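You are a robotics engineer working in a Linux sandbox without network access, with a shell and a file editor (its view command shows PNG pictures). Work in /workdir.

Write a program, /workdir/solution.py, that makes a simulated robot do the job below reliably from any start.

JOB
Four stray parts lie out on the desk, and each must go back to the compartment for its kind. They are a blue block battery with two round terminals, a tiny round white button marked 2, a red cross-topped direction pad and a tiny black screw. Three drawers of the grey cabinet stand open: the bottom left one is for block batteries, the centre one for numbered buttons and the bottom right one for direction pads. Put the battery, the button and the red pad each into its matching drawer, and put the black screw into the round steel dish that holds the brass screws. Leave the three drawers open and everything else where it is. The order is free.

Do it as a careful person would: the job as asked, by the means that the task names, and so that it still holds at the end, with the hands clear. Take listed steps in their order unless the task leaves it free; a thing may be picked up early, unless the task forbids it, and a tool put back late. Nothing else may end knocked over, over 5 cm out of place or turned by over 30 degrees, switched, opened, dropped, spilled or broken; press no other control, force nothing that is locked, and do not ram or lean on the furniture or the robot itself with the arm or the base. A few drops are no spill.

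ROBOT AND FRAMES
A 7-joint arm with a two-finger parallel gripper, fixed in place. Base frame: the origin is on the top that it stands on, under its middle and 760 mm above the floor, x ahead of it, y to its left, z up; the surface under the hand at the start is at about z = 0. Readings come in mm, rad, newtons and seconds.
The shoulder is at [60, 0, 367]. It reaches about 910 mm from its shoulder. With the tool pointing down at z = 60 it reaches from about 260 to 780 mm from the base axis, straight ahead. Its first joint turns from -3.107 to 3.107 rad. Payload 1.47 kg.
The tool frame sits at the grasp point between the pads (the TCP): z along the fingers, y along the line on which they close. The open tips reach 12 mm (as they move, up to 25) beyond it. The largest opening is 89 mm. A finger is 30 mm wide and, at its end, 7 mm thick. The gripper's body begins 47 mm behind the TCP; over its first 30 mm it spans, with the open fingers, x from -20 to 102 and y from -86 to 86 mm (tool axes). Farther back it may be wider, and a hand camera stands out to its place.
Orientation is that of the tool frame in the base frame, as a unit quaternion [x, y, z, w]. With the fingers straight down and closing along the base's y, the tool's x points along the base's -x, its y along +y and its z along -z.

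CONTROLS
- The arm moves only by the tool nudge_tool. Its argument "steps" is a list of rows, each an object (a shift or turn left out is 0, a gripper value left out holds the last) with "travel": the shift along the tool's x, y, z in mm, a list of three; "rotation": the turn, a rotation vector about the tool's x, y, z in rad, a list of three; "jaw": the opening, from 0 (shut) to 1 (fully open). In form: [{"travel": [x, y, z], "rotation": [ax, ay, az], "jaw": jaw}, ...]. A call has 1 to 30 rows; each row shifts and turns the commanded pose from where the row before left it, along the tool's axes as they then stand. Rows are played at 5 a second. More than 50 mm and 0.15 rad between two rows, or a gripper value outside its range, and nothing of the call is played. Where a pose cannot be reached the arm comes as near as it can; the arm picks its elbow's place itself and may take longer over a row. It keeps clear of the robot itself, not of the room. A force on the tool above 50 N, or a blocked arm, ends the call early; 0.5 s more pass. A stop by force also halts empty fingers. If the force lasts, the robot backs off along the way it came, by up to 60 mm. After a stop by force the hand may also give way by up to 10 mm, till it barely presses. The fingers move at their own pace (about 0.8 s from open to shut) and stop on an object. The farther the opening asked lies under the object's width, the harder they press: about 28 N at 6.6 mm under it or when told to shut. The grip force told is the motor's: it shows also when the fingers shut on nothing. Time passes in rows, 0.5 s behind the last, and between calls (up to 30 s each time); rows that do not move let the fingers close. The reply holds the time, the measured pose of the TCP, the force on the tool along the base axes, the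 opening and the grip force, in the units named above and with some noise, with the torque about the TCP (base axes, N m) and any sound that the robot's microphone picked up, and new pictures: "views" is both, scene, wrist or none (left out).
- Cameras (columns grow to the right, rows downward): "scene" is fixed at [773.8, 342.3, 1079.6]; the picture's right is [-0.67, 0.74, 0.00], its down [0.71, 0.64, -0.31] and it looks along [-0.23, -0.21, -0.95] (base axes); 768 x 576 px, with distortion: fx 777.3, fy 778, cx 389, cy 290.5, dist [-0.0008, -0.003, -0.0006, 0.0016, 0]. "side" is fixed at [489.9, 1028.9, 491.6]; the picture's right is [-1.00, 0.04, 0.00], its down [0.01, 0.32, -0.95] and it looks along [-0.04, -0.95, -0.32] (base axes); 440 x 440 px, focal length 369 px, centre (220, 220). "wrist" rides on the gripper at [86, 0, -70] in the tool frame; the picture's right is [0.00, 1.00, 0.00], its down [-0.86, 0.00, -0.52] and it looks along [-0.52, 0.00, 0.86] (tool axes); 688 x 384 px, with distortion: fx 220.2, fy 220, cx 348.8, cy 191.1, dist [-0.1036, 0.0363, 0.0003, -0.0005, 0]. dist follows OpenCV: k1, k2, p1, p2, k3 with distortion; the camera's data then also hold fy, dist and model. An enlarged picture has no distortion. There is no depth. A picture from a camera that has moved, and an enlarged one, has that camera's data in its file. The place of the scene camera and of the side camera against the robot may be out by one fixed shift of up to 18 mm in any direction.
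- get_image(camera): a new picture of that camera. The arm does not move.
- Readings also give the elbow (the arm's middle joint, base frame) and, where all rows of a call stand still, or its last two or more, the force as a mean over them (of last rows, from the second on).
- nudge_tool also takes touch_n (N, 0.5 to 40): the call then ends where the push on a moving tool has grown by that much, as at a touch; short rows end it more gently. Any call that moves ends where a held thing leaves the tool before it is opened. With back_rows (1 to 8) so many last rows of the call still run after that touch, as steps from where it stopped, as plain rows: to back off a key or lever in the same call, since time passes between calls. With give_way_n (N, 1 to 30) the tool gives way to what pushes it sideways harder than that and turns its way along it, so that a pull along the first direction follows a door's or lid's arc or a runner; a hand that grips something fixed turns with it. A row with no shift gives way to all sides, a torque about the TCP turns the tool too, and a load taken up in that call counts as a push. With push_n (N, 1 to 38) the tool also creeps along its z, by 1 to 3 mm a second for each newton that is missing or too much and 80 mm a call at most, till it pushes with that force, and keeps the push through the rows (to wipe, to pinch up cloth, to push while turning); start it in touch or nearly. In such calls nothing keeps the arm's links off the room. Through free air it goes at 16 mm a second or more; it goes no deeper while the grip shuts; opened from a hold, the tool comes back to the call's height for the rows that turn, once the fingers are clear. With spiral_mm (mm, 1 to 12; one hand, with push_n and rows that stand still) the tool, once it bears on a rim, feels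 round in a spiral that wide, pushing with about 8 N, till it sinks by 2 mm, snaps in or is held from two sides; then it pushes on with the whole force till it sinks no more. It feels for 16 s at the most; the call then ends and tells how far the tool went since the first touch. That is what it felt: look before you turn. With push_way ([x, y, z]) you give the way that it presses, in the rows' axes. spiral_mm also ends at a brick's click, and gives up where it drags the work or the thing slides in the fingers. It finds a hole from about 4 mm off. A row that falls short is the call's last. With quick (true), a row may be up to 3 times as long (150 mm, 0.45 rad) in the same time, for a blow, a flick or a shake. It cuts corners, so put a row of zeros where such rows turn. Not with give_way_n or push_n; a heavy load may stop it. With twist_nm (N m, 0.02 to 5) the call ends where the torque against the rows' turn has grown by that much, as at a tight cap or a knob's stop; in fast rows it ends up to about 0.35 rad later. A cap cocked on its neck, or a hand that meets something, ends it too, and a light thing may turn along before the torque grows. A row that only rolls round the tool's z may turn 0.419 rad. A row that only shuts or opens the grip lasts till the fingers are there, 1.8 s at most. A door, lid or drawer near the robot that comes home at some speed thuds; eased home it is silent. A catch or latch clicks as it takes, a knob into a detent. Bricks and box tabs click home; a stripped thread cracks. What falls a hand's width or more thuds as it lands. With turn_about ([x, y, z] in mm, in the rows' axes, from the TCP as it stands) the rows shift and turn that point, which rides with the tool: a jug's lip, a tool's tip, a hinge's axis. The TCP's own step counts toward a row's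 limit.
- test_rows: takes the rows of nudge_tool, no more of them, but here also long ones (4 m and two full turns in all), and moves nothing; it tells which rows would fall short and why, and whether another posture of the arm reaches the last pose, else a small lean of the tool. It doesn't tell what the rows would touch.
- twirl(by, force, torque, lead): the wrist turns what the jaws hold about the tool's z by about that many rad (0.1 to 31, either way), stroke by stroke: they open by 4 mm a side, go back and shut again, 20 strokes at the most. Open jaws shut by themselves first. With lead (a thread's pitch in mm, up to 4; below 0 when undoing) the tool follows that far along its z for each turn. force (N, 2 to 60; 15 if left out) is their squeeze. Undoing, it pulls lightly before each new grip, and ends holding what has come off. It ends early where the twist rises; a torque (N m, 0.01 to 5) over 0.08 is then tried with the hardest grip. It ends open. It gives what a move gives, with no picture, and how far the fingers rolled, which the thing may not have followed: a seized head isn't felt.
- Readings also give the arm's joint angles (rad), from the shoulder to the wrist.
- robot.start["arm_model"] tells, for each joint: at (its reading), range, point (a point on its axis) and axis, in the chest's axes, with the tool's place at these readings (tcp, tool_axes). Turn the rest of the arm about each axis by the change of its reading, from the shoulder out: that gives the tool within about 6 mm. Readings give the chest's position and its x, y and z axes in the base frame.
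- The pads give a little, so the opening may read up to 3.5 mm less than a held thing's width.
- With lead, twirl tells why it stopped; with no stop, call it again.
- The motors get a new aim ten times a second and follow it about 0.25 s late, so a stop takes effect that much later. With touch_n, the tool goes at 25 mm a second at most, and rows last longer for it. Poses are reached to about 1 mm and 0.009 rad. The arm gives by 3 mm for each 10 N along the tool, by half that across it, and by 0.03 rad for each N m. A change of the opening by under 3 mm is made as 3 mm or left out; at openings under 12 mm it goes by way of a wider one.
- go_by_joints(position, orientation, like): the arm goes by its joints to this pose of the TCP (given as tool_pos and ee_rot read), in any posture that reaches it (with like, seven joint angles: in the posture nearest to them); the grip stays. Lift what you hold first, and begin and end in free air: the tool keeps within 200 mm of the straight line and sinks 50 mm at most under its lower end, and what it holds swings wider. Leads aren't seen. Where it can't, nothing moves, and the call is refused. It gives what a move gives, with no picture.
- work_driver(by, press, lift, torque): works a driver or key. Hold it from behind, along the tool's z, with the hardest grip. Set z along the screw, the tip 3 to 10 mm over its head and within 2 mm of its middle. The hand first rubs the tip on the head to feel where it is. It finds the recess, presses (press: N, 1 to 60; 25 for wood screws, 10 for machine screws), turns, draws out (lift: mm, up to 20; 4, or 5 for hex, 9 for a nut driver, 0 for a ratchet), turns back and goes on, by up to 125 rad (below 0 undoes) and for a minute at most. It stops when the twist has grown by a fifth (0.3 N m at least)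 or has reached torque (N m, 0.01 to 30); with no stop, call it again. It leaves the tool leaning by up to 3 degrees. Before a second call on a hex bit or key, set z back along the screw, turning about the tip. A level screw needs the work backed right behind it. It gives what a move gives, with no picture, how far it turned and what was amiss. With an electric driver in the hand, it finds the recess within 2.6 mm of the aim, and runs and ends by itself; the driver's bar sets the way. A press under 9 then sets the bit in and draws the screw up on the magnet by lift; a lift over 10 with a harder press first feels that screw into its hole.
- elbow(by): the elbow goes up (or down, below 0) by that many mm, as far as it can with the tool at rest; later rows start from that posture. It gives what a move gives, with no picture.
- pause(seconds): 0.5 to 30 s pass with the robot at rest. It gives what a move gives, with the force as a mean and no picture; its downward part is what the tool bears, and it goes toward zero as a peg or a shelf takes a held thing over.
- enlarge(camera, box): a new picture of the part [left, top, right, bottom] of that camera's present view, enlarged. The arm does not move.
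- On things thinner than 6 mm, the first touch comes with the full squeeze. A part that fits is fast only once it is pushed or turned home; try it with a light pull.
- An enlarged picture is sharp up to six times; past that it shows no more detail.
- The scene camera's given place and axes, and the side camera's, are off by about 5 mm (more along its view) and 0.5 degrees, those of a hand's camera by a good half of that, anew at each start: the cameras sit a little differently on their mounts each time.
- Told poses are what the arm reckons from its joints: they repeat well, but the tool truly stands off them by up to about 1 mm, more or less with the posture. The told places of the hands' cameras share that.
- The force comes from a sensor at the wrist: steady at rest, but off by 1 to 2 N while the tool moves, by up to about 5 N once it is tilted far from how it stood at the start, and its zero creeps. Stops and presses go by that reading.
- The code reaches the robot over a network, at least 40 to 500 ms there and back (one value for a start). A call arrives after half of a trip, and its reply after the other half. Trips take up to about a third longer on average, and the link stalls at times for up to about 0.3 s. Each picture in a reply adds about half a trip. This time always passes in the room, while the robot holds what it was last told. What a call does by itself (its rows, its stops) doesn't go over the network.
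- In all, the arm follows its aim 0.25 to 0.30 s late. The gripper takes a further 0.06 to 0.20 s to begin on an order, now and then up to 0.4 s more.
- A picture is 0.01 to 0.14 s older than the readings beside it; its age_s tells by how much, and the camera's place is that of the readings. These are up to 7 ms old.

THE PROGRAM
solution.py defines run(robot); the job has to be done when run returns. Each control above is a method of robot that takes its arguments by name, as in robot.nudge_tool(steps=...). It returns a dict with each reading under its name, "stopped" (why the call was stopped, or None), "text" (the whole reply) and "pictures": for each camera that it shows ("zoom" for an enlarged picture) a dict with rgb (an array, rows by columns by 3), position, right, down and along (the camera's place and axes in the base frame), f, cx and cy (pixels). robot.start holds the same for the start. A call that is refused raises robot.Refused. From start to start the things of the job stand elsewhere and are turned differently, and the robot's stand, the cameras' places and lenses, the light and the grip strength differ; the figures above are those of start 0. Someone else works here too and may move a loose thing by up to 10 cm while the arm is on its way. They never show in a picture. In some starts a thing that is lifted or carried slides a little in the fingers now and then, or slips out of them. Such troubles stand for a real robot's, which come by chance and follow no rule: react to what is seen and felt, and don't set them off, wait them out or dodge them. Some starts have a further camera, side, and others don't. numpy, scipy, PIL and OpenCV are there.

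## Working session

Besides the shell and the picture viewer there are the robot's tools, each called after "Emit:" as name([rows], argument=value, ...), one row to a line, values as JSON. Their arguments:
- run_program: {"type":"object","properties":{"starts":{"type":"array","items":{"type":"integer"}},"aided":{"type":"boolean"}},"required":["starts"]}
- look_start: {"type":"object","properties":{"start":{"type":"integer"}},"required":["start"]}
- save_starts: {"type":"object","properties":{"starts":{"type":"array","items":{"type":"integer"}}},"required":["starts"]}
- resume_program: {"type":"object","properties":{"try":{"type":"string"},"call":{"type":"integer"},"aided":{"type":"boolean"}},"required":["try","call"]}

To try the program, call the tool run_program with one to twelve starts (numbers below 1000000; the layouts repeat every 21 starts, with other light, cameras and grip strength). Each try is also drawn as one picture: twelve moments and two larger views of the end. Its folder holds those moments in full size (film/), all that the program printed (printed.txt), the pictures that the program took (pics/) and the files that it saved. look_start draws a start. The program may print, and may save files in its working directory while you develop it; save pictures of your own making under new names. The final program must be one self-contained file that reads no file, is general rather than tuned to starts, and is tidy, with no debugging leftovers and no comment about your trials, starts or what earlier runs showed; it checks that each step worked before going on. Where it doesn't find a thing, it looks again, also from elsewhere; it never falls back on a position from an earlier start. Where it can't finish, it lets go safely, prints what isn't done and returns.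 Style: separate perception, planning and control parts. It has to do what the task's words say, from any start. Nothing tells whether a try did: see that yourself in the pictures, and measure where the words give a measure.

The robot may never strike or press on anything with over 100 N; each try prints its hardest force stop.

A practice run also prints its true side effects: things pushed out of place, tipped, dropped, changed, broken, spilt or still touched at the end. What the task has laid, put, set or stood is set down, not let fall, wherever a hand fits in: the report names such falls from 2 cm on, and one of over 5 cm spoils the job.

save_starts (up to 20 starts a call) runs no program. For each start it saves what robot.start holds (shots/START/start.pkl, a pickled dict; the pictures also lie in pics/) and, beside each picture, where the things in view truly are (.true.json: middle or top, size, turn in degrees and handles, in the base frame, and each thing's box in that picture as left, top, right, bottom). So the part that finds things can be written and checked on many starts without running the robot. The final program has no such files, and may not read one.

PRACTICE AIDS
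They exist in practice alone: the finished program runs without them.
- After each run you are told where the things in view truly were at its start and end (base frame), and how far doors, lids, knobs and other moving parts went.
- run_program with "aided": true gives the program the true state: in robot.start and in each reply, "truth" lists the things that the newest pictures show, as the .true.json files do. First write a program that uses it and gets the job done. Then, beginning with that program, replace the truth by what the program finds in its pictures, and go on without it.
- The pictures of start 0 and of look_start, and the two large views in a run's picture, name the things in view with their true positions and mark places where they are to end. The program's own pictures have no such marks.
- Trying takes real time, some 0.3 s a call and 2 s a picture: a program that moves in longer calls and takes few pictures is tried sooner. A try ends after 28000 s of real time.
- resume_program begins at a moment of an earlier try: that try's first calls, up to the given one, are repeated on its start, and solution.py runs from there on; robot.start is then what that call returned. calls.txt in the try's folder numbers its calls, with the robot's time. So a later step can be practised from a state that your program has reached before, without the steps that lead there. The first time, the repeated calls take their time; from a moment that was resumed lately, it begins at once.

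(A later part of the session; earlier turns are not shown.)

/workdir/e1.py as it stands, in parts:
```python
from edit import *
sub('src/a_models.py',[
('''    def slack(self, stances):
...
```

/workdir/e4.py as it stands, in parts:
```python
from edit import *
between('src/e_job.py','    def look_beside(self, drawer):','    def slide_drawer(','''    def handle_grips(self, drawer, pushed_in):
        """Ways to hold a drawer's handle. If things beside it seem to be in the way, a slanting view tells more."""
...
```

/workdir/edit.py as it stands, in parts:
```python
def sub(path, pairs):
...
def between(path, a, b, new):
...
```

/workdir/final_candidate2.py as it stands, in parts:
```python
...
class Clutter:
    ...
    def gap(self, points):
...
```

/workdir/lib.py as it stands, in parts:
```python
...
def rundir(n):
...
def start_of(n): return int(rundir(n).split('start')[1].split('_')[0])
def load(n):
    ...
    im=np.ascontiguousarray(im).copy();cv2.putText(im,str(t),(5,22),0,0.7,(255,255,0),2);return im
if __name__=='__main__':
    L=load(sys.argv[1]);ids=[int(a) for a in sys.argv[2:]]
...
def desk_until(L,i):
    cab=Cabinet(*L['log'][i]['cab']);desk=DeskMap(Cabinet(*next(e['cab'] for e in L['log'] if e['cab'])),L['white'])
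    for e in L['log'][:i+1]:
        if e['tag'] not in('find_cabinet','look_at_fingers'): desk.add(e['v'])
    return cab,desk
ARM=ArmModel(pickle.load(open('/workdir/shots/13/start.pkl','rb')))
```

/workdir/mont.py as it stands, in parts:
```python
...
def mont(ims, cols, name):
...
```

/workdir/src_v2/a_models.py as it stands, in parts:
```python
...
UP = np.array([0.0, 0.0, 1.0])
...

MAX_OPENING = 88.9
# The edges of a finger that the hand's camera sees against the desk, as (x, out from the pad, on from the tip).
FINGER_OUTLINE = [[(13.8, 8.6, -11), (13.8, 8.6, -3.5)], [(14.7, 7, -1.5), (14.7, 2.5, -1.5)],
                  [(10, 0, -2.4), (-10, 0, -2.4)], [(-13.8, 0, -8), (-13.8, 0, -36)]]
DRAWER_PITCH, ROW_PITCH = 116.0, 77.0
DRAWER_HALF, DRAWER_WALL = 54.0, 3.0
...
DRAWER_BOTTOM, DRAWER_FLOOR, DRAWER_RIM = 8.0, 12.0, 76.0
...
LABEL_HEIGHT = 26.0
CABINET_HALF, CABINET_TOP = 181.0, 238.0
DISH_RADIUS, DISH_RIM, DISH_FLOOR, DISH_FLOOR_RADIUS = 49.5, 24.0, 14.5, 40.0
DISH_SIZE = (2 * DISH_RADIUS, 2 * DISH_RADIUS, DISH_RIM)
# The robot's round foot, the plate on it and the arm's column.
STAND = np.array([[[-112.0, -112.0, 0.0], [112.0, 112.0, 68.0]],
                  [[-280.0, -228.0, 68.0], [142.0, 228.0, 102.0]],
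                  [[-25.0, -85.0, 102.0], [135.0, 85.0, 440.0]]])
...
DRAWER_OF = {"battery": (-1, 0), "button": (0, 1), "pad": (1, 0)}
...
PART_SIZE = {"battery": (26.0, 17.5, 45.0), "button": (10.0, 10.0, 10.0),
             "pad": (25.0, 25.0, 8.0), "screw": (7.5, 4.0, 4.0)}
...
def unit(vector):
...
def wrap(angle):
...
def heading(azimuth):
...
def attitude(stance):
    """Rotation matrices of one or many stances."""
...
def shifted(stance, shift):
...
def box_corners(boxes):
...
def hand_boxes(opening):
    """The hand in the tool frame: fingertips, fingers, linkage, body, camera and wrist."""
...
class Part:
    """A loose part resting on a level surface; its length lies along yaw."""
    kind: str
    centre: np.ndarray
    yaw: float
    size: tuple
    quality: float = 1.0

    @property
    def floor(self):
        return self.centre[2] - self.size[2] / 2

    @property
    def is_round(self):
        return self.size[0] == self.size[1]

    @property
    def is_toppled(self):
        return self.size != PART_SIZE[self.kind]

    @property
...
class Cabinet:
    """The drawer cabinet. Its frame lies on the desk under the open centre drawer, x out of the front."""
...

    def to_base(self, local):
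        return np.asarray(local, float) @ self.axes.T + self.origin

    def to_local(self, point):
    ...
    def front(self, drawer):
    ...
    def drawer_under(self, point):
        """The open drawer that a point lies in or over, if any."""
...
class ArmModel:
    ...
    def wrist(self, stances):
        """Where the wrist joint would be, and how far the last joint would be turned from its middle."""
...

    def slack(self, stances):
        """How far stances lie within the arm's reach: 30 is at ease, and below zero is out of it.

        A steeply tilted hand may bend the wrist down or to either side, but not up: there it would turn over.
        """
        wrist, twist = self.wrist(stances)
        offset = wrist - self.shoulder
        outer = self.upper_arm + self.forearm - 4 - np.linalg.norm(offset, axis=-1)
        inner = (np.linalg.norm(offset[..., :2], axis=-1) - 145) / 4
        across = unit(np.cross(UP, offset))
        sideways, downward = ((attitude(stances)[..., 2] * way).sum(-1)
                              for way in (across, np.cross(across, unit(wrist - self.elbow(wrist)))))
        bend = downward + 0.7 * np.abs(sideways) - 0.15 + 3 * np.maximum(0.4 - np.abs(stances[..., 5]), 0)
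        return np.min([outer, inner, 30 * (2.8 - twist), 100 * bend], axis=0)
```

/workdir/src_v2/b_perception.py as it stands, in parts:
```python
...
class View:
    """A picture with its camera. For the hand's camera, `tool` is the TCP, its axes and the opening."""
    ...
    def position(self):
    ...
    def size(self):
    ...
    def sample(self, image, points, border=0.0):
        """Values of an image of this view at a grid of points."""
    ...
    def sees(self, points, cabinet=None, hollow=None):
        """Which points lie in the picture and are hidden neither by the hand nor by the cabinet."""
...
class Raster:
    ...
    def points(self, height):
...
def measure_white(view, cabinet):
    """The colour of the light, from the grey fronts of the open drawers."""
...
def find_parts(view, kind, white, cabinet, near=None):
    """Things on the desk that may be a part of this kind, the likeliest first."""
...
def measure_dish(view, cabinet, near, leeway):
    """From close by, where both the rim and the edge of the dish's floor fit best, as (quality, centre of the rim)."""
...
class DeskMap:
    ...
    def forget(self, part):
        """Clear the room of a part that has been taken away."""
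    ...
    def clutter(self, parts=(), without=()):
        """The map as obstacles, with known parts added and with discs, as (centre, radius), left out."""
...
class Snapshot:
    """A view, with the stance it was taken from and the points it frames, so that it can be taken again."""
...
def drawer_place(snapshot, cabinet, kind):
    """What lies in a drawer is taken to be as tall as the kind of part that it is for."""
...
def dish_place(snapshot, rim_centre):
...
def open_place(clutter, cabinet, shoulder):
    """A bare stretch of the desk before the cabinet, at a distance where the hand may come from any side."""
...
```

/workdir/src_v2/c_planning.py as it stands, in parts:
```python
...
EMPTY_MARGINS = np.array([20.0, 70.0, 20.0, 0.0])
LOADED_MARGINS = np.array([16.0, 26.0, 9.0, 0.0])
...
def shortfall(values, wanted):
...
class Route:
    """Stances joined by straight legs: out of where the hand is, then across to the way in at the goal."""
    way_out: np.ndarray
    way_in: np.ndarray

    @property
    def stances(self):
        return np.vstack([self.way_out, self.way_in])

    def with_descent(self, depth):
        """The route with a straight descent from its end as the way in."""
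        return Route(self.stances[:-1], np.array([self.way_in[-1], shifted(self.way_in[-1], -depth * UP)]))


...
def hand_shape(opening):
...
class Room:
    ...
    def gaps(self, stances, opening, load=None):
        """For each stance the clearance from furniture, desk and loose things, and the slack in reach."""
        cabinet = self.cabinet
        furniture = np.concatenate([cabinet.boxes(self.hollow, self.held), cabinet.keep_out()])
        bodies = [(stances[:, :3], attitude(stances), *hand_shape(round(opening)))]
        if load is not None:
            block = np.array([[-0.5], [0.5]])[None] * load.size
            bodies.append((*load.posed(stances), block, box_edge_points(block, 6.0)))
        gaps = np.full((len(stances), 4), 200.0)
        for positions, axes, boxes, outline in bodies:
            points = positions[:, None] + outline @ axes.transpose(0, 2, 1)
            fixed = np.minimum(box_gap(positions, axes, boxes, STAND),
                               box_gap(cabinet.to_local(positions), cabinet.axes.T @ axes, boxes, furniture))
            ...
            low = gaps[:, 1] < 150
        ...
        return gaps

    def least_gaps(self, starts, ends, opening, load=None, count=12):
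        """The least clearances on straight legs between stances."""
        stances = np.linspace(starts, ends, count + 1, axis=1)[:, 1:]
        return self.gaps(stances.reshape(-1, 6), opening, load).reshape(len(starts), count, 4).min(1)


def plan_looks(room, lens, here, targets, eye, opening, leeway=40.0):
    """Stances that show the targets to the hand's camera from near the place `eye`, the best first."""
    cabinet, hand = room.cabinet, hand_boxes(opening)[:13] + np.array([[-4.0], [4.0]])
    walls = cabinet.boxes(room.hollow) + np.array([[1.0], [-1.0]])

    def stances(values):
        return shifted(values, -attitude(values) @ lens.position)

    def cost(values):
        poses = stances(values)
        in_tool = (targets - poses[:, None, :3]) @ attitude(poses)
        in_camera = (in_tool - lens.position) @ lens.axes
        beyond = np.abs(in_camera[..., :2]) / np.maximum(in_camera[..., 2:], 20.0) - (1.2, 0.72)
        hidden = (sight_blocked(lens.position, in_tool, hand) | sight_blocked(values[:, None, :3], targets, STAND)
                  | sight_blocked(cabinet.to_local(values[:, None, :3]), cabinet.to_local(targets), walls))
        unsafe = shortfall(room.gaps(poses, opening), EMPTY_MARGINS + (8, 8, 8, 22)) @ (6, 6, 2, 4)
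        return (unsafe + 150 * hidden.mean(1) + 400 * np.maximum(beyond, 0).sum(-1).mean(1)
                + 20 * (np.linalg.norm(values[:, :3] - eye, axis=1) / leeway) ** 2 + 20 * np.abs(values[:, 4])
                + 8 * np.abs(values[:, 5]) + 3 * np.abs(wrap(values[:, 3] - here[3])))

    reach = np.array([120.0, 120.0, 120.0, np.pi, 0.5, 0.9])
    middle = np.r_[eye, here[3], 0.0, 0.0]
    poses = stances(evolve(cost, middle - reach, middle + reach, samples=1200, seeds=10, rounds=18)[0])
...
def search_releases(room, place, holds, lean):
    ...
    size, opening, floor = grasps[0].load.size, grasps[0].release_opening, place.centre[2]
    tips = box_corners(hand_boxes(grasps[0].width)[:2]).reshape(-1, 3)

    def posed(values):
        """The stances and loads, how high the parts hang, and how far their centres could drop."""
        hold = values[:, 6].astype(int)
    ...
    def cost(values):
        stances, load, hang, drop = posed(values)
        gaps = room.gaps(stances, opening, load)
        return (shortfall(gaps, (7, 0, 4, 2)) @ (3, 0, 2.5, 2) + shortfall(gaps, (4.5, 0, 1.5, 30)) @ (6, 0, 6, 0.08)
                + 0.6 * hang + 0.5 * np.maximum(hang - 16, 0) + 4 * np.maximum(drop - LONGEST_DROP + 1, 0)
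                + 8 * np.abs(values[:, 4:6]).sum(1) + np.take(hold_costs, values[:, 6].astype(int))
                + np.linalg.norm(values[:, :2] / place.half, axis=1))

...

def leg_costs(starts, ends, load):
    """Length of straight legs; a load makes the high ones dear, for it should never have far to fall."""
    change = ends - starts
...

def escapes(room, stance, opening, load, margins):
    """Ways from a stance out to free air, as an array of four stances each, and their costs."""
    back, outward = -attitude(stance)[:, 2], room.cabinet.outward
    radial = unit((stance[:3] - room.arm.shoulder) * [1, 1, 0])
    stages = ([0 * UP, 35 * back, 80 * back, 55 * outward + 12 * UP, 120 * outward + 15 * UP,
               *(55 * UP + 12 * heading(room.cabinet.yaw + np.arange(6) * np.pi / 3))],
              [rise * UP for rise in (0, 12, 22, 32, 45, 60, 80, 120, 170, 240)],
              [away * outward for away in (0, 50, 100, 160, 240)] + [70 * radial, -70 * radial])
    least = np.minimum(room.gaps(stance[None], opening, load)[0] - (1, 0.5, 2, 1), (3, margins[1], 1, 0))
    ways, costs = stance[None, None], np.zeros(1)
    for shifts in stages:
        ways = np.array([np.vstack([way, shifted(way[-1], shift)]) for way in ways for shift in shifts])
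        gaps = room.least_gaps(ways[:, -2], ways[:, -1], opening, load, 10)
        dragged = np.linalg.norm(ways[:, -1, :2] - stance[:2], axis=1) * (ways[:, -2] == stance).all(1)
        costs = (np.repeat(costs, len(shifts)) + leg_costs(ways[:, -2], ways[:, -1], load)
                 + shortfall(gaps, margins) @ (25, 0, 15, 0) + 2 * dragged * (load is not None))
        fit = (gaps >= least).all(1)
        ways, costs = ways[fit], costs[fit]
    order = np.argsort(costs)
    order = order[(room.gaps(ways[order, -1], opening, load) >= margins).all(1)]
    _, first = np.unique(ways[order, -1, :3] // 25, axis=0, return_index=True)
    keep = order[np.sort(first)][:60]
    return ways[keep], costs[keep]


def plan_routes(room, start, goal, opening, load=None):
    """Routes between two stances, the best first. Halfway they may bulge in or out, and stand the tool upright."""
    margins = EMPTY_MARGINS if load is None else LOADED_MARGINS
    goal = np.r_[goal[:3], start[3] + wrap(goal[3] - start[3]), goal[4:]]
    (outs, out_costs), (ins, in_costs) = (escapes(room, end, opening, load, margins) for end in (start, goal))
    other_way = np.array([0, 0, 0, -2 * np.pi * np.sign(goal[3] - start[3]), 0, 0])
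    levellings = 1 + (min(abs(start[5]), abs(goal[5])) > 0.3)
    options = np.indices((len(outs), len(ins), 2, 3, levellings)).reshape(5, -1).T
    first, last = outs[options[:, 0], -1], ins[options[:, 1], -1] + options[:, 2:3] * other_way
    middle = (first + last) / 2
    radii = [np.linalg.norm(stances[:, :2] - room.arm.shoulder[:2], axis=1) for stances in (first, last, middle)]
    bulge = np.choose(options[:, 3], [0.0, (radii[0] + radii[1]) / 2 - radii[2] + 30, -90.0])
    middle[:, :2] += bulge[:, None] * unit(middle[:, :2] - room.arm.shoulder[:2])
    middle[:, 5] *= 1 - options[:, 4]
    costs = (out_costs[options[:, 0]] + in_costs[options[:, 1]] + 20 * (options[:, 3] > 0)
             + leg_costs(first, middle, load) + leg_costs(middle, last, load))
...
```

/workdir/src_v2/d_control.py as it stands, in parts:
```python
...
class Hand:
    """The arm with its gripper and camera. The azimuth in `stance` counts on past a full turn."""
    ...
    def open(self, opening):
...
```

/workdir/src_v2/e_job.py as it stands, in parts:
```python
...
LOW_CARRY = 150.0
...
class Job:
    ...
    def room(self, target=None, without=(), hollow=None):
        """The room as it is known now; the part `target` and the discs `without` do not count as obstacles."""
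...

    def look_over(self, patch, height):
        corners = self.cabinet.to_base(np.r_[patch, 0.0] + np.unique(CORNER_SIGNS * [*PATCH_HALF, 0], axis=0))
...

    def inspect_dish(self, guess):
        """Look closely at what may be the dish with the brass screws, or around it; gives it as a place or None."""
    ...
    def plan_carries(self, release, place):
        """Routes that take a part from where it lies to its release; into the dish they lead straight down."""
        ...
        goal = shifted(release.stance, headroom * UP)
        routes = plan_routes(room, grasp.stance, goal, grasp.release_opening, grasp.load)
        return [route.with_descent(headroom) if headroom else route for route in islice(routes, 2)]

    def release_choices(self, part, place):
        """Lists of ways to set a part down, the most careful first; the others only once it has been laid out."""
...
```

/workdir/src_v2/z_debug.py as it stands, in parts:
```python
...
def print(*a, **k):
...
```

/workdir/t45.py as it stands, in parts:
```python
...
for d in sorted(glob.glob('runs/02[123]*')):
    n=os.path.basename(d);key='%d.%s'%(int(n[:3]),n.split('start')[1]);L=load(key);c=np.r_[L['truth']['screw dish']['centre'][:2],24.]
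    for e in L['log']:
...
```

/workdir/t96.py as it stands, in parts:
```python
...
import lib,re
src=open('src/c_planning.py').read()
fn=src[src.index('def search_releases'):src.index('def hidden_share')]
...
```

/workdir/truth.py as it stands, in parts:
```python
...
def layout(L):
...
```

```bash
cd /workdir && awk '{printf "%s:%.1f%s ", $1, $2-p, substr($4,1,1); p=$2} NR==135{exit}' runs/041_start121/calls.txt | cut -d' ' -f60-; echo; echo; awk '{printf "%s:%.1f%s ", $1, $2-p, substr($4,1,1); p=$2} NR==150{exit}' runs/041_start125/calls.txt | cut -d' ' -f60-; echo; grep -h " 3.5 \[.*stopped" runs/03*/log.txt runs/04*/log.txt | sed -e 's/  */ /g; s/\[ /[/g; s/ q \[[^]]*\]//' | cut -c1-130
```

```text
60:2.1n 61:1.4n 62:1.8n 63:5.0n 64:4.9n 65:4.9n 66:3.9n 67:1.3n 68:1.2n 69:1.4n 70:2.4n 71:2.6n 72:2.1n 73:1.3t 74:3.8n 75:3.7g 76:1.0t 77:6.5n 78:0.3e 79:1.5t 80:2.4n 81:0.3e 82:1.9t 83:3.7n 84:0.3e 85:4.3t 86:1.6n 87:1.8n 88:4.5n 89:4.6n 90:1.5n 91:0.2e 92:3.3n 93:2.4n 94:1.3n 95:1.8n 96:5.7n 97:5.8n 98:3.0n 99:1.0n 100:2.0n 101:2.7n 102:1.8n 103:1.1t 104:6.1n 105:6.2n 106:1.8n 107:0.2e 108:1.4t 109:1.4n 110:0.2e 111:1.9t 112:2.3n 113:0.2e 114:2.3t 115:6.6n 116:6.6n 117:0.2e 118:1.8t 119:3.0n 120:2.8n 121:0.2e 122:2.0t 123:3.1n 124:0.2e 125:2.1t 126:3.8n 127:0.2e 128:2.1t 129:2.5n 130:0.3e 131:0.5e 132:1.5t 133:2.1n 134:0.3e 135:0.4e 


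60:1.8t 61:2.3n 62:0.4e 63:2.3t 64:4.1n 65:0.4e 66:7.9t 67:2.0n 68:2.7n 69:1.5n 70:0.6e 71:3.6n 72:2.4n 73:1.5n 74:2.2n 75:2.3n 76:4.3n 77:4.0n 78:1.1n 79:2.5n 80:1.9n 81:1.3t 82:6.1n 83:0.4e 84:1.8t 85:1.5n 86:0.5e 87:2.2t 88:2.1n 89:0.4e 90:2.5t 91:2.7n 92:0.4e 93:5.0t 94:1.9n 95:6.8n 96:1.9n 97:1.6n 98:0.4e 99:3.5n 100:2.3n 101:1.6n 102:2.1n 103:2.1n 104:3.2n 105:2.7n 106:1.1n 107:2.1n 108:2.9n 109:1.9n 110:1.2t 111:4.3n 112:4.4n 113:0.4e 114:1.8t 115:2.6n 116:0.4e 117:2.2t 118:2.9n 119:0.4e 120:7.2t 121:1.7n 122:3.9n 123:2.0n 124:0.4e 125:3.5n 126:2.5n 127:1.5n 128:2.0n 129:3.3n 130:1.2n 131:2.1n 132:1.9n 133:1.3t 134:1.5n 135:5.8n 136:0.4e 137:1.7t 138:1.5n 139:0.4e 140:2.1t 141:2.6n 142:0.4e 143:2.4t 144:2.5n 145:0.4e 146:7.3t 147:1.8n 148:1.9n 149:1.9n 150:1.6n 

 #63 nudge 10 3.5 [38.4 -95.7 78.8] w 17.6 F [0.3 0.3 1.1] stopped in row 10: the force on the tool changed by as much as was aske
 #116 nudge 6 3.5 [200.7 -3.8 55.3] w 17.7 F [0.7 -0.3 0. ] stopped in row 6: the force on the tool changed by as much as was aske
 #289 nudge 4 3.5 [437.2 322.8 47. ] w 0.0 F [0.4 0.3 0.1] stopped in row 4: the held thing left the tool; the commanded pose is n
 #147 nudge 17 3.5 [163.5 -101.1 151.1] w 0.0 F [0.3 -0.7 0.5] stopped in row 3: the held thing left the tool; the commanded pose 
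 #207 nudge 6 3.5 [209.9 -40. 65.3] w 26.3 F [-0.1 -0.5 0.6] stopped in row 5: the force on the tool changed by as much as was ask
 #55 nudge 6 3.5 [329.8 149.7 50.8] w 26.4 F [0.2 0.1 0.6] stopped in row 6: the force on the tool changed by as much as was asked
 #61 nudge 6 3.5 [349.5 160. 51.5] w 26.2 F [0.1 -0.1 -0.8] stopped in row 6: the force on the tool changed by as much as was aske
 #55 nudge 6 3.5 [279.4 171. 67.7] w 26.3 F [0.2 -0.4 -0.3] stopped in row 5: the force on the tool changed by as much as was aske
 #118 nudge 6 3.5 [325.2 62.1 55.7] w 17.6 F [-0.3 -0.1 0.2] stopped in row 6: the force on the tool changed by as much as was ask
 #68 nudge 14 3.5 [1.9 -129.5 69.4] w 17.6 F [0.2 0.2 0.5] stopped in row 14: the force on the tool changed by as much as was aske
 #79 nudge 10 3.5 [268.5 156. 66. ] w 26.5 F [0.1 -0.2 -0.6] stopped in row 5: the force on the tool changed by as much as was ask
 #174 nudge 14 3.5 [7. 122.9 61.8] w 0.0 F [-0.2 0.1 -0.3] stopped in row 14: the held thing left the tool; the commanded pose is 
 #203 nudge 4 3.5 [301.4 285.7 43.7] w 3.6 F [-0.3 -0.7 0.4] stopped in row 4: the force on the tool changed by as much as was ask
 #106 nudge 14 3.5 [15.8 -117.3 69. ] w 26.4 F [0.2 0. 0.1] stopped in row 14: the force on the tool changed by as much as was ask
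 #169 nudge 17 3.5 [113.3 126.2 139.1] w 0.0 F [-0.3 0.2 0.1] stopped in row 4: the held thing left the tool; the commanded pose i
```

```bash
cd /workdir && cat t95.py | head -40; cat edit.py; ls -d runs/04[02]* runs/039* | tr '\n' ' '; python3 - <<'E'
from lib import *
# the desk's edges in the cabinet's frame, from a top-down mosaic
L=load('42.117'); cab=Cabinet(*L['cab'])
xs,ys=np.meshgrid(np.arange(-100,760,2.),np.arange(-330,900,2.))
P=cab.to_base(np.stack([xs,ys,0*xs],-1)); acc=np.zeros(xs.shape+(3,)); best=np.full(xs.shape,1e9)
for e in L['log']:
    if e['tag'] not in('look_over','find_cabinet','inspect','inspect_dish'): continue
    v=e['v']; ok=v.sees(P); d=np.linalg.norm(P[...,:2]-v.position[:2],axis=-1)
    m=ok&(d<best); acc[m]=v.sample(v.rgb,P)[m]; best[m]=d[m]
im=np.clip(acc*1.6,0,255).astype(np.uint8)
for y in range(-300,900,100): cv2.line(im,(0,(y+330)//2),(12,(y+330)//2),(0,255,0)); cv2.putText(im,str(y),(14,(y+330)//2+4),0,.4,(0,255,0))
for x in range(0,760,100): cv2.line(im,((x+100)//2,0),((x+100)//2,12),(0,255,0)); cv2.putText(im,str(x),((x+100)//2-8,24),0,.4,(0,255,0))
cv2.imwrite('v/a.png',cv2.resize(im,None,fx=1.6,fy=1.6)[...,::-1])
E
```

```text
# planning chain for the battery: direct from the start pose, else from the regrasp spot at several turns
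from lib import *
import os,re
runs=sys.argv[1:]
def first(room,place,part,desk,cab,fussy,lean=0.07):
    r0=Room(ARM,cab,(desk.clutter(others,[(part.centre,part.radius+5+part.size[2]/6)]),))
    rel=plan_releases(room,place,plan_grasps(r0,part),lean)
    n=len(rel)
    if fussy: rel=[r for r in rel if r.hang<18]
    for r in rel[:8]:
        rm=replace(r0,hollow=place.drawer,clutter=(*r0.clutter,place.contents))
        if next(iter(plan_routes(rm,r.grasp.stance,r.stance,r.grasp.release_opening,r.grasp.load)),None) is not None:
            return 'n%d t%.0f d%.0f hang%.0f c%.0f'%(n,np.degrees(r.grasp.stance[5]),r.drop,r.hang,r.cost)
    return "NONE(%d)"%n+("" if fussy or lean>0.1 else " lean:"+first(room,place,part,desk,cab,fussy,0.4))
for run in runs:
    L=load(run)
    i=[i for i,e in enumerate(L['log']) if e['tag']=='look_into'][0]
    cab=Cabinet(*L['log'][i+1]['cab']); _,desk=desk_until(L,i+1)
    place=drawer_place(Snapshot(L['log'][i]['v'],L['log'][i]['stance'],None),cab,'battery')
    txt=open(rundir(run)+'/log.txt').read()
    def found(kind):
        m=re.search(r'Part\(%s \[ *(-?[\d.]+) +(-?[\d.]+) *\] yaw (\d+) h (\d+) q 1.00'%kind,txt)
        return m and Part(kind,np.array([float(m[1]),float(m[2]),PART_SIZE[kind][2]/2]),np.radians(float(m[3])),PART_SIZE[kind])
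    others=[p for p in map(found,('button','pad','screw')) if p]
    part=found('battery')
    room=Room(ARM,cab,(desk.clutter(others,[]),))
    out=[first(room,place,part,desk,cab,True)]
    desk.forget(part)
    spot=open_place(desk.clutter(others,[]),cab,ARM.shoulder).centre
    for yaw in (0,22,45,67,90,112,135,157):
        out.append(first(room,place,Part('battery',spot+22.5*UP,cab.yaw+np.radians(yaw),PART_SIZE['battery']),desk,cab,False))
    print(run,'L%d'%(start_of(run)%21),'direct',out[0],'| spot',cab.to_local(spot)[:2].round(),'r%.0f'%np.linalg.norm((spot-ARM.shoulder)[:2]),' | '.join(out[1:]),flush=True)
def sub(path, pairs):
    s = open(path).read()
    for a, b in pairs:
        assert s.count(a) == 1, (path, s.count(a), a)
        s = s.replace(a, b)
    open(path, 'w').write(s)
def between(path, a, b, new):
    s = open(path).read()
    assert s.count(a) == 1, (path, s.count(a), a)
    i = s.index(a); j = s.index(b, i + len(a)) if b else len(s)
    open(path, 'w').write(s[:i] + new + s[j:])
runs/039_start105 runs/039_start110 runs/039_start111 runs/039_start116 runs/039_start89 runs/039_start98 runs/040_start101 runs/040_start102 runs/040_start103 runs/040_start104 runs/040_start106 runs/040_start107 runs/040_start108 runs/040_start109 runs/040_start112 runs/040_start113 runs/040_start114 runs/040_start115 runs/042_start117 runs/042_start118 runs/042_start121 runs/042_start125 
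```

View /workdir/v/a.png

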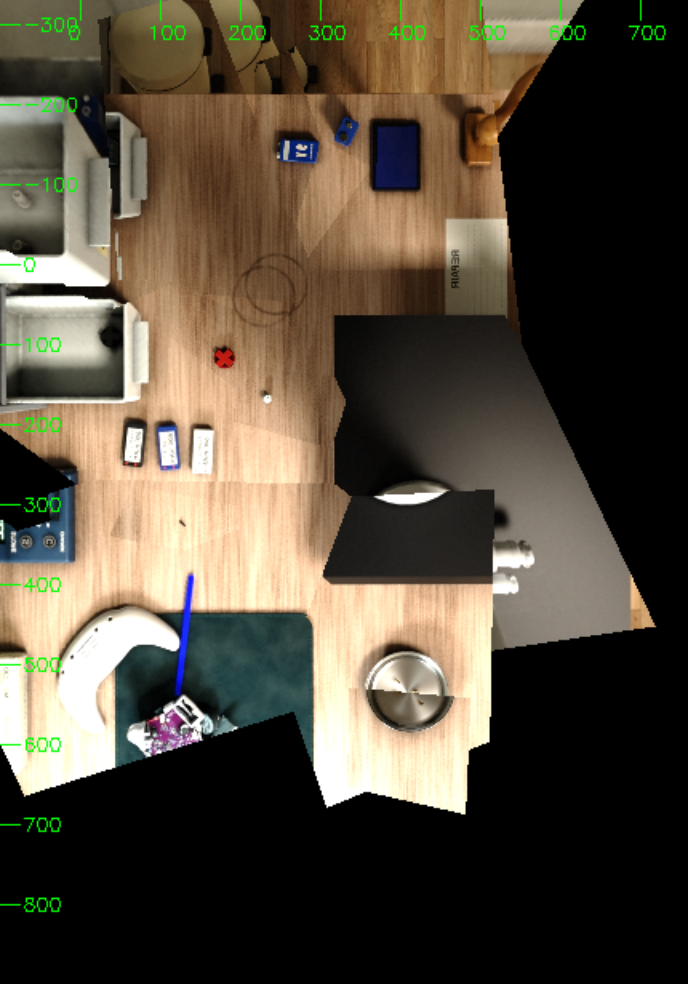

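```bash
cd /workdir && python3 - <<'E'
import cv2,glob,json
from lib import *
for run in ('41.128','41.122','41.127'):
    d=rundir(run); dd,o,u,_=truth.layout(start_of(run)%21); cab=Cabinet(np.r_[o,0],np.arctan2(u[1],u[0]))
    fs=sorted(glob.glob(d+'/pics/*_zoom.png'),key=lambda f:int(f.split('/')[-1].split('_')[0]))
    out=[]
    for f in fs:
        j=json.load(open(f[:-3]+'json')); j=j.get('camera',j) if isinstance(j.get('camera'),dict) else j
        j['rgb']=cv2.imread(f)[...,::-1].copy()
        try: v=View(j)
        except KeyError: print(j.keys()); raise
        if v.focal[0]>230 and v.position[2]<260:
            w=measure_white(v,cab) if not out and 0 else np.ones(3)
            ps=[p for p in find_parts(v,'button',np.array([1.1,1,0.9]),cab,v.position*[1,1,0]) if p.quality>0.5]
            if ps: out.append((f.split('/')[-1][:4],cab.to_local(ps[0].centre)[:2].round().tolist()))
    print(run,out)
E
```

```text
41.128 []
41.122 [('090_', [275.0, 61.0]), ('096_', [275.0, 60.0]), ('132_', [207.0, 52.0]), ('138_', [206.0, 54.0]), ('201_', [343.0, 391.0])]
41.127 [('107_', [326.0, 133.0]), ('116_', [325.0, 132.0]), ('139_', [305.0, 194.0]), ('145_', [304.0, 193.0]), ('168_', [236.0, 139.0]), ('174_', [235.0, 138.0])]
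```

```bash
cd /workdir && python3 - <<'E'
from edit import *
sub('src/a_models.py',[
("CABINET_HALF, CABINET_TOP = 181.0, 238.0\n","CABINET_HALF, CABINET_TOP = 181.0, 238.0\n# The cabinet stands at the desk's left end, so far from its edge (middle to edge).\nDESK_EDGE = 212.0\n"),
("MAX_OPENING = 88.9\n","MAX_OPENING = 88.9\n# The housing of the wrist joint, which stands beside the tool's axis.\nWRIST_HOUSING = np.array([[[-48.0, -48.0, -48.0], [48.0, 48.0, 48.0]]])\n"),
("""    def to_base(self, local):""","""    @property
    def rightward(self):
        return heading(self.yaw + np.pi / 2)

    def to_base(self, local):"""),
("""    def slack(self, stances):
        \"\"\"How far stances lie within the arm's reach: 30 is at ease, and below zero is out of it.
""","""    def slack(self, stances):
        \"\"\"How far stances lie within the arm's reach: 30 is at ease, and below zero is out of it.
"""),
])
sub('src/c_planning.py',[
("""        bodies = [(stances[:, :3], attitude(stances), *hand_shape(round(opening)))]
""","""        bodies = [(stances[:, :3], attitude(stances), *hand_shape(round(opening))),
                  (self.arm.wrist(stances)[0], attitude(stances), WRIST_HOUSING, box_corners(WRIST_HOUSING)[0])]
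"""),
("""        return self.gaps(stances.reshape(-1, 6), opening, load).reshape(len(starts), count, 4).min(1)
""","""        return self.gaps(stances.reshape(-1, 6), opening, load).reshape(len(starts), count, 4).min(1)

    def hazard(self, points, load):
        \"\"\"How much worse than just over bare desk it would be to lose a load with the TCP at these points.

        It bounces the further the higher it falls from, and it may be lost for good over the desk's edge,
        on or under the robot's stand, or among other things.
        \"\"\"
        height = np.maximum(points[..., 2] - np.linalg.norm(load.centre) - load.size[2] / 2, 0.0)
        to_edge = self.cabinet.to_local(points)[..., 1] + DESK_EDGE
        to_stand = np.maximum(STAND[1, 0] - points, points - STAND[1, 1])[..., :2].max(-1)
        to_things = self.clutter[0].gap(points * [1, 1, 0])
        edge, stand, things = (np.clip(1 - distance / (near + 0.7 * height), 0, 1)
                               for distance, near in ((to_edge, 70.0), (to_stand, 10.0), (to_things, 5.0)))
        return np.maximum(height - 20, 0) / 30 + (12 * edge + 6 * stand + things) * (0.5 + height / 50)

    def leg_costs(self, starts, ends, load):
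        \"\"\"Length of straight legs, which with a load counts for more where it is hazardous.\"\"\"
        change = ends - starts
        lengths = np.linalg.norm(change[:, :3], axis=1) + 100 * np.abs(change[:, 3:]).sum(1)
        if load is not None:
            lengths *= 1 + np.mean([self.hazard(starts[:, :3] + share * change[:, :3], load)
                                    for share in (0.125, 0.375, 0.625, 0.875)], axis=0)
        return lengths + 15 * (lengths > 0)
"""),
("""    tips = box_corners(hand_boxes(grasps[0].width)[:2]).reshape(-1, 3)

    def posed(values):""","""    tips = box_corners(hand_boxes(grasps[0].width)[:2]).reshape(-1, 3)
    azimuths, turn_cost = np.array([grasp.stance[3] for grasp in grasps]), 8.0 if place.name == "desk" else 0.3

    def posed(values):"""),
("""        gaps = room.gaps(stances, opening, load)
        return (shortfall(gaps, (7, 0, 4, 2))""","""        gaps, hold = room.gaps(stances, opening, load), values[:, 6].astype(int)
        return (shortfall(gaps, (7, 0, 4, 2))"""),
("""                + 8 * np.abs(values[:, 4:6]).sum(1) + np.take(hold_costs, values[:, 6].astype(int))
                + np.linalg.norm(values[:, :2] / place.half, axis=1))""","""                + 8 * np.abs(values[:, 4:6]).sum(1) + turn_cost * np.abs(wrap(values[:, 3] - azimuths[hold]))
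                + np.take(hold_costs, hold) + np.linalg.norm(values[:, :2] / place.half, axis=1))"""),
])
between('src/c_planning.py','def leg_costs(starts, ends, load):\n    """Length of straight legs; a load',None,'''def escapes(room, stance, opening, load, margins):
    """Ways from a stance out to free air, as an array of four stances each, and their costs."""
    cabinet, here = room.cabinet, room.gaps(stance[None], opening, load)[0]
    back, outward, rightward = -attitude(stance)[:, 2], cabinet.outward, cabinet.rightward
    radial, drawer = unit((stance[:3] - room.arm.shoulder) * [1, 1, 0]), cabinet.drawer_under(stance[:3])
    climb = 55.0 if drawer is None else max(drawer[1] * ROW_PITCH + DRAWER_RIM + margins[0] + 1 - here[1], 20.0)
    stages = ([0 * UP, 35 * back, 80 * back, 55 * outward + 12 * UP, 120 * outward + 15 * UP,
               *(climb * UP + 14 * heading(cabinet.yaw + np.arange(6) * np.pi / 3))],
              [rise * UP for rise in (0, 12, 22, 32, 45, 60, 80, 120, 170, 240, climb)],
              [*(away * outward for away in (0, 50, 100, 160, 240)), 70 * radial, -70 * radial,
               80 * rightward + 18 * UP, 90 * outward + 50 * rightward])
    least = np.minimum(here - (1, 0.5, 2, 1), (3, margins[1], 1, 0))
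    ways, costs = stance[None, None], np.zeros(1)
    for shifts in stages:
        ways = np.array([np.vstack([way, shifted(way[-1], shift)]) for way in ways for shift in shifts])
        gaps = room.least_gaps(ways[:, -2], ways[:, -1], opening, load, 10)
        dragged = np.linalg.norm(ways[:, -1, :2] - stance[:2], axis=1) * (ways[:, -2] == stance).all(1)
        costs = (np.repeat(costs, len(shifts)) + room.leg_costs(ways[:, -2], ways[:, -1], load)
                 + shortfall(gaps, margins) @ (25, 0, 15, 0) + 2 * dragged * (load is not None))
        fit = (gaps >= least).all(1)
        ways, costs = ways[fit], costs[fit]
    order = np.argsort(costs)
    order = order[(room.gaps(ways[order, -1], opening, load) >= margins).all(1)]
    _, first = np.unique(ways[order, -1, :3] // 25, axis=0, return_index=True)
    keep = order[np.sort(first)][:50]
    return ways[keep], costs[keep]


def with_feet(room, ways, costs, opening, load, margins):
    """Ways with a fifth stance: their end once more, or for a load also the lowest free stance under their end."""
    ends = ways[:, -1]
    if load is None or not len(ways):
        return np.concatenate([ways, ends[:, None]], axis=1), costs
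    lowest = shifted(ends, (margins[1] + 3 - room.gaps(ends, opening, load)[:, 1:2]) * UP)
    descents = np.linspace(ends, lowest, 12, axis=1)
    free = (room.gaps(descents.reshape(-1, 6), opening, load) >= margins).all(1).reshape(len(ends), -1)
    feet = descents[np.arange(len(ends)), np.logical_and.accumulate(free, axis=1).sum(1) - 1]
    lower = feet[:, 2] < ends[:, 2] - 25
    ways, feet = np.concatenate([ways, ways[lower]]), np.concatenate([ends, feet[lower]])
    costs = np.r_[costs, costs[lower]] + room.leg_costs(feet, ways[:, -1], load)
    return np.concatenate([ways, feet[:, None]], axis=1), costs


def plan_routes(room, start, goal, opening, load=None):
    """Routes between two stances, the best first. Halfway they may bulge in or out, and stand the tool upright.

    A load may keep low and climb only before its goal. A tool that lies nearly level is not swung far round:
    the wrist would turn over.
    """
    margins = EMPTY_MARGINS if load is None else LOADED_MARGINS
    goal = np.r_[goal[:3], start[3] + wrap(goal[3] - start[3]), goal[4:]]
    outs, out_costs = escapes(room, start, opening, load, margins)
    ins, in_costs = with_feet(room, *escapes(room, goal, opening, load, margins), opening, load, margins)
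    other_way = np.array([0, 0, 0, -2 * np.pi * np.sign(goal[3] - start[3]), 0, 0])
    tilt = min(abs(start[5]), abs(goal[5]))
    options = np.indices((len(outs), len(ins), 2, 3 if load is None else 5, 1 + (tilt > 0.3))).reshape(5, -1).T
    first, last = outs[options[:, 0], -1], ins[options[:, 1], -1] + options[:, 2:3] * other_way
    middle = (first + last) / 2
    radii = [np.linalg.norm(stances[:, :2] - room.arm.shoulder[:2], axis=1) for stances in (first, last, middle)]
    bulge = np.choose(options[:, 3], [0.0, (radii[0] + radii[1]) / 2 - radii[2] + 30, -90.0, 85.0, 140.0])
    middle[:, :2] += bulge[:, None] * unit(middle[:, :2] - room.arm.shoulder[:2])
    middle[:, 5] *= 1 - options[:, 4]
    costs = (out_costs[options[:, 0]] + in_costs[options[:, 1]] + 20 * (options[:, 3] > 0)
             + room.leg_costs(first, middle, load) + room.leg_costs(middle, last, load))
    order = np.argsort(costs)
    order = order[(np.abs(middle[order, 5]) < 1.0) | (np.abs(last - first)[order, 3] < 1.2)][:12000]
    order = order[room.arm.slack(middle[order]) > 0] if len(order) else order
    for batch in np.split(order, [10, 60, *range(200, 5000, 200)])[:-1]:
        for (samples, most), (starts, ends) in product(((8, None), (32, 12)), ((first, middle), (middle, last))):
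            batch = batch[:most]
            if len(batch):
                batch = batch[crossable(room, starts[batch], ends[batch], opening, load, margins, samples)]
        for index in batch:
            leaving, entering, spin, *detour = options[index]
            way_in = ins[entering, ::-1] + spin * other_way
            halfway, foot = [middle[index]] * any(detour), [way_in[0]] * bool((way_in[0] != way_in[1]).any())
            yield Route(without_repeats(np.vstack([outs[leaving], *halfway, *foot])), without_repeats(way_in[1:]))


def without_repeats(stances):
    return stances[np.r_[True, np.diff(stances, axis=0).any(1)]]


def crossable(room, starts, ends, opening, load, margins, samples):
    """Which legs keep the margins, and never take a load over a drawer that is not its own."""
    fit = (room.least_gaps(starts, ends, opening, load, samples) >= margins).all(1)
    if load is not None:
        x, y, _ = np.moveaxis(room.cabinet.to_local(load.posed(np.linspace(starts, ends, 12).reshape(-1, 6))[0]), -1, 0)
        for drawer in set(DRAWER_OF.values()) - {room.hollow}:
            over = (x < room.cabinet.front(drawer) + 12) & (np.abs(y - drawer[0] * DRAWER_PITCH) < DRAWER_HALF)
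            fit &= ~over.reshape(12, -1).any(0)
    return fit


def with_felt_end(room, route, opening, load):
    """The route with its way in divided where it gets tight or nears its end: from there on it has to be felt."""
    way_in = route.way_in
    for leg in range(len(way_in) - 1):
        stances = np.linspace(way_in[leg], way_in[leg + 1], 20)
        far = np.linalg.norm(stances[:, :3] - way_in[-1, :3], axis=1) > 16
        free = far & (room.gaps(stances, opening, load) >= (9, 0, 9, -np.inf)).all(1)
        if not free.all():
            divide = stances[max(free.argmin() - 1, 0)]
            felt = len(way_in) - leg - 1
            if np.linalg.norm(divide[:3] - way_in[leg, :3]) > 15:
                way_in = np.insert(way_in, leg + 1, divide, axis=0)
            return Route(route.way_out, way_in, felt)
    return route
''')
sub('src/c_planning.py',[
('''    """Stances joined by straight legs: out of where the hand is, then across to the way in at the goal."""
    way_out: np.ndarray
    way_in: np.ndarray
''','''    """Stances joined by straight legs: out of where the hand is, then across to the way in at the goal.

    On the last `felt` legs the hand goes slowly and stops at a touch.
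    """
    way_out: np.ndarray
    way_in: np.ndarray
    felt: int = 0
''')])
sub('src/e_job.py',[
("""        routes = plan_routes(room, grasp.stance, goal, grasp.release_opening, grasp.load)
        return [route.with_descent(headroom) if headroom else route for route in islice(routes, 2)]
""","""        routes = islice(plan_routes(room, grasp.stance, goal, grasp.release_opening, grasp.load), 2)
        return [with_felt_end(room, route.with_descent(headroom) if headroom else route, grasp.release_opening,
                              grasp.load) for route in routes]
"""),
])
E
cat > t100.py <<'E'
# offline: carries for all parts from logged states
from lib import *
import re
class H: pass
def job_for(L,i):
    j=Job.__new__(Job); j.arm=ARM; j.cabinet=Cabinet(*L['log'][i]['cab']); _,j.desk=desk_until(L,i)
    j.hand=H(); j.hand.lens=LENS; j.failed_grasps={k:[] for k in PART_SIZE}; j.laid_out=set(); j.dish_sightings=[]
    return j
s0=pickle.load(open('shots/13/start.pkl','rb'))
class R: start=s0
LENS=Hand(R).lens
def show(j,r): return ' '.join('(%d,%d,%d)'%tuple(j.cabinet.to_local(s[:3])) for s in r.way_out)+' | '+' '.join('(%d,%d,%d)'%tuple(j.cabinet.to_local(s[:3])) for s in r.way_in)+' felt %d spin %.0f'%(getattr(r,'felt',0),np.degrees(r.stances[-1,3]-r.stances[0,3]))
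def cases(run,kinds):
    L=load(run); txt=open(rundir(run)+'/log.txt').read()
    def found(kind):
        m=re.search(r'Part\(%s \[ *(-?[\d.]+) +(-?[\d.]+) *\] yaw (\d+) h (\d+) q (1.00|0.9)'%kind,txt)
        return m and Part(kind,np.array([float(m[1]),float(m[2]),PART_SIZE[kind][2]/2]),np.radians(float(m[3])),PART_SIZE[kind])
    parts={k:found(k) for k in PART_SIZE}; order=list(PART_SIZE)
    for kind in kinds:
        if parts[kind] is None: continue
        left=order[order.index(kind):]
        if kind=='screw':
            ii=[i for i,e in enumerate(L['log']) if e['tag']=='inspect_dish']
            if not ii: continue
            i=ii[-1]; j=job_for(L,i); e=L['log'][i]
            q,c=measure_dish(e['v'],j.cabinet,np.r_[L['truth']['screw dish']['centre'][:2],24.],110.); j.dish_sightings=[(1,c)]
            place=dish_place(Snapshot(e['v'],e['stance'],None),c)
        else:
            cab=Cabinet(*L['cab']); y=DRAWER_OF[kind][0]*116
            i=[i for i,e in enumerate(L['log']) if e['tag']=='look_into' and abs(cab.to_local(e['v'].position)[1]-y)<45][0]
            j=job_for(L,i+1); j.cabinet=replace(j.cabinet,pushed_in={}); e=L['log'][i]
            place=drawer_place(Snapshot(e['v'],e['stance'],None),j.cabinet,kind)
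        j.left=left; j.sightings={k:[p] if p else [] for k,p in parts.items()}
        for k in order[:order.index(kind)]:
            if parts[k]: j.desk.forget(parts[k])
        yield j,parts[kind],place
def plan(j,part,place):
    for releases in j.release_choices(part,place):
        for ceiling,release in product((LOW_CARRY,np.inf),releases):
            c=[r for r in j.plan_carries(release,place) if r.stances[:,2].max()<release.stance[2]+ceiling]
            if c: return release,c[0]
if __name__=='__main__':
  for run in sys.argv[2:]:
    for j,part,place in cases(run,sys.argv[1].split(',')):
        t=time.process_time(); p=plan(j,part,place); tag=''
        if p is None:
            place=open_place(j.room(part).clutter[0],j.cabinet,ARM.shoulder); p=plan(j,part,place); tag='DESK'
        print(run,'L%d'%(start_of(run)%21),part.kind,tag,'%.0fs'%(time.process_time()-t),p and 'tilt %.0f hang %.0f '%(np.degrees(p[0].grasp.stance[5]),p[0].hang)+show(j,p[1]),flush=True)
E
(python3 t100.py battery,button,pad,screw 42.117 42.121 42.118 > o1.txt 2>&1 &  python3 t100.py battery,button,pad,screw 42.125 40.109 40.112 > o2.txt 2>&1; wait); cat o1.txt o2.txt
```

```text
42.117 L12 battery  10s tilt -10 hang -4 (331,-164,61) (325,-166,95) (325,-86,113) (124,-66,102) | (124,-66,154) (91,-84,154) (34,-116,154) (20,-116,73) felt 2 spin 121
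42.117 L12 button  3s tilt -10 hang 11 (234,170,29) (229,167,64) (124,-11,174) | (124,-11,199) (24,-11,199) (20,-4,157) (17,0,132) felt 1 spin 119
42.117 L12 pad  7s tilt 0 hang 9 (181,118,25) (188,130,80) | (125,122,121) (25,122,121) (21,116,88) (18,110,52) felt 1 spin -175
42.117 L12 screw  9s tilt 0 hang 4 (130,319,24) (130,319,104) (130,319,136) (177,583,138) (396,627,139) (396,547,121) | (410,547,66) (410,547,46) felt 1 spin -142
42.121 L16 battery  10s tilt 15 hang 1 (215,-168,54) (215,-168,66) (215,-88,84) | (125,-106,134) (109,-106,134) (25,-106,134) (25,-106,74) felt 2 spin -107
42.121 L16 button  4s tilt -20 hang 9 (269,180,31) (260,173,64) (169,1,60) | (169,1,201) (9,1,201) (1,1,161) (-4,1,131) felt 1 spin 125
42.121 L16 pad  7s tilt -5 hang 10 (217,167,27) (214,166,62) (138,108,81) | (138,108,122) (38,108,122) (24,108,58) felt 1 spin -164
42.121 L16 screw  12s tilt 0 hang 5 (129,319,24) (129,319,104) (362,621,121) (362,541,103) | (362,531,69) (362,531,49) felt 1 spin -135
42.118 L13 battery DESK 8s tilt 80 hang -3 (59,17,45) (138,11,59) (138,11,81) (222,9,91) | (335,74,102) (321,74,47) felt 1 spin 147
42.118 L13 button  7s tilt 0 hang 11 (232,66,27) (232,66,59) (132,51,133) | (132,51,197) (42,1,197) (39,1,179) (28,1,130) felt 1 spin 92
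42.118 L13 pad  7s tilt 0 hang 11 (197,197,25) (197,197,60) (247,197,60) (199,118,56) | (199,118,120) (39,118,120) (25,118,64) felt 1 spin 142
42.118 L13 screw  9s tilt 0 hang 4 (128,318,24) (135,306,79) (185,306,79) | (301,276,66) (301,276,46) felt 1 spin -0
42.125 L20 battery  10s tilt 20 hang 16 (331,53,62) (331,53,94) | (97,-103,157) (47,-103,157) (42,-103,135) (33,-103,99) felt 1 spin -47
42.125 L20 button  7s tilt 0 hang 11 (272,234,27) (272,234,59) (322,234,59) (206,36,83) (139,0,107) | (139,0,197) (39,0,197) (29,0,148) (25,0,130) felt 1 spin 95
42.125 L20 pad  7s tilt 0 hang 10 (212,179,25) (212,179,60) (184,130,58) | (184,130,122) (24,130,122) (22,127,101) (17,118,56) felt 1 spin 163
42.125 L20 screw  9s tilt 0 hang 4 (132,318,24) (132,318,56) (292,318,56) (349,354,122) | (356,366,67) (356,366,47) felt 1 spin 18
40.109 L4 battery  10s tilt 20 hang 16 (211,-155,62) (211,-155,74) (211,-75,92) | (138,-53,157) (119,-64,157) (48,-103,157) (34,-103,99) felt 2 spin 17
40.109 L4 button  7s tilt 0 hang 11 (288,88,27) (288,88,59) (138,1,107) | (138,1,197) (38,1,197) (27,1,148) (24,1,130) felt 1 spin 89
40.109 L4 pad  7s tilt 0 hang 10 (131,157,25) (131,157,60) (131,157,82) (181,157,82) (142,126,67) | (142,126,132) (42,126,132) (24,118,90) (11,113,60) felt 1 spin 191
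40.109 L4 screw  9s tilt 0 hang 4 (127,321,24) (127,321,56) (367,321,56) (428,295,67) (477,340,78) | (477,340,66) (477,340,46) felt 1 spin 33
40.112 L7 battery  10s tilt -25 hang -4 (189,-129,55) (189,-129,87) (208,-62,87) | (110,-91,148) (20,-141,148) (18,-138,127) (13,-129,67) felt 1 spin -15
40.112 L7 button  7s tilt 0 hang 11 (280,193,27) (280,193,59) (261,125,59) (187,26,96) (134,-13,133) | (134,-13,197) (34,-13,197) (28,-4,148) (27,-1,130) felt 1 spin 77
40.112 L7 pad  7s tilt 0 hang 11 (189,116,25) (189,116,57) (139,119,80) | (139,119,120) (39,119,120) (25,119,63) felt 1 spin 74
40.112 L7 screw  9s tilt 0 hang 4 (129,322,24) (129,322,59) (406,223,66) | (400,293,66) (400,293,46) felt 1 spin 36
```

```bash
cd /workdir && python3 - <<'E'
from lib import *
ims=[]
for run in ('42.117','42.121','42.125'):
  L=load(run)
  for z in (102,):
    xs,ys=np.meshgrid(np.arange(-320,300,1.5),np.arange(-350,350,1.5))
    P=np.stack([xs,ys,z+0*xs],-1); acc=np.zeros(xs.shape+(3,)); best=np.full(xs.shape,1e9)
    for e in L['log']:
        if e['tag'] not in('look_over','inspect_dish'): continue
        v=e['v']; ok=v.sees(P); d=np.linalg.norm(P[...,:2]-v.position[:2],axis=-1)
        m=ok&(d<best); acc[m]=v.sample(v.rgb,P)[m]; best[m]=d[m]
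    im=np.clip(acc*1.6,0,255).astype(np.uint8)
    f=lambda x,y:(int((x+320)/1.5),int((y+350)/1.5))
    cv2.rectangle(im,f(-280,-228),f(142,228),(0,255,0),1); cv2.circle(im,f(0,0),3,(255,0,0),-1)
    ims.append(im)
mont(ims,3,'v/a.png')
E
```

```text
(no output)
```

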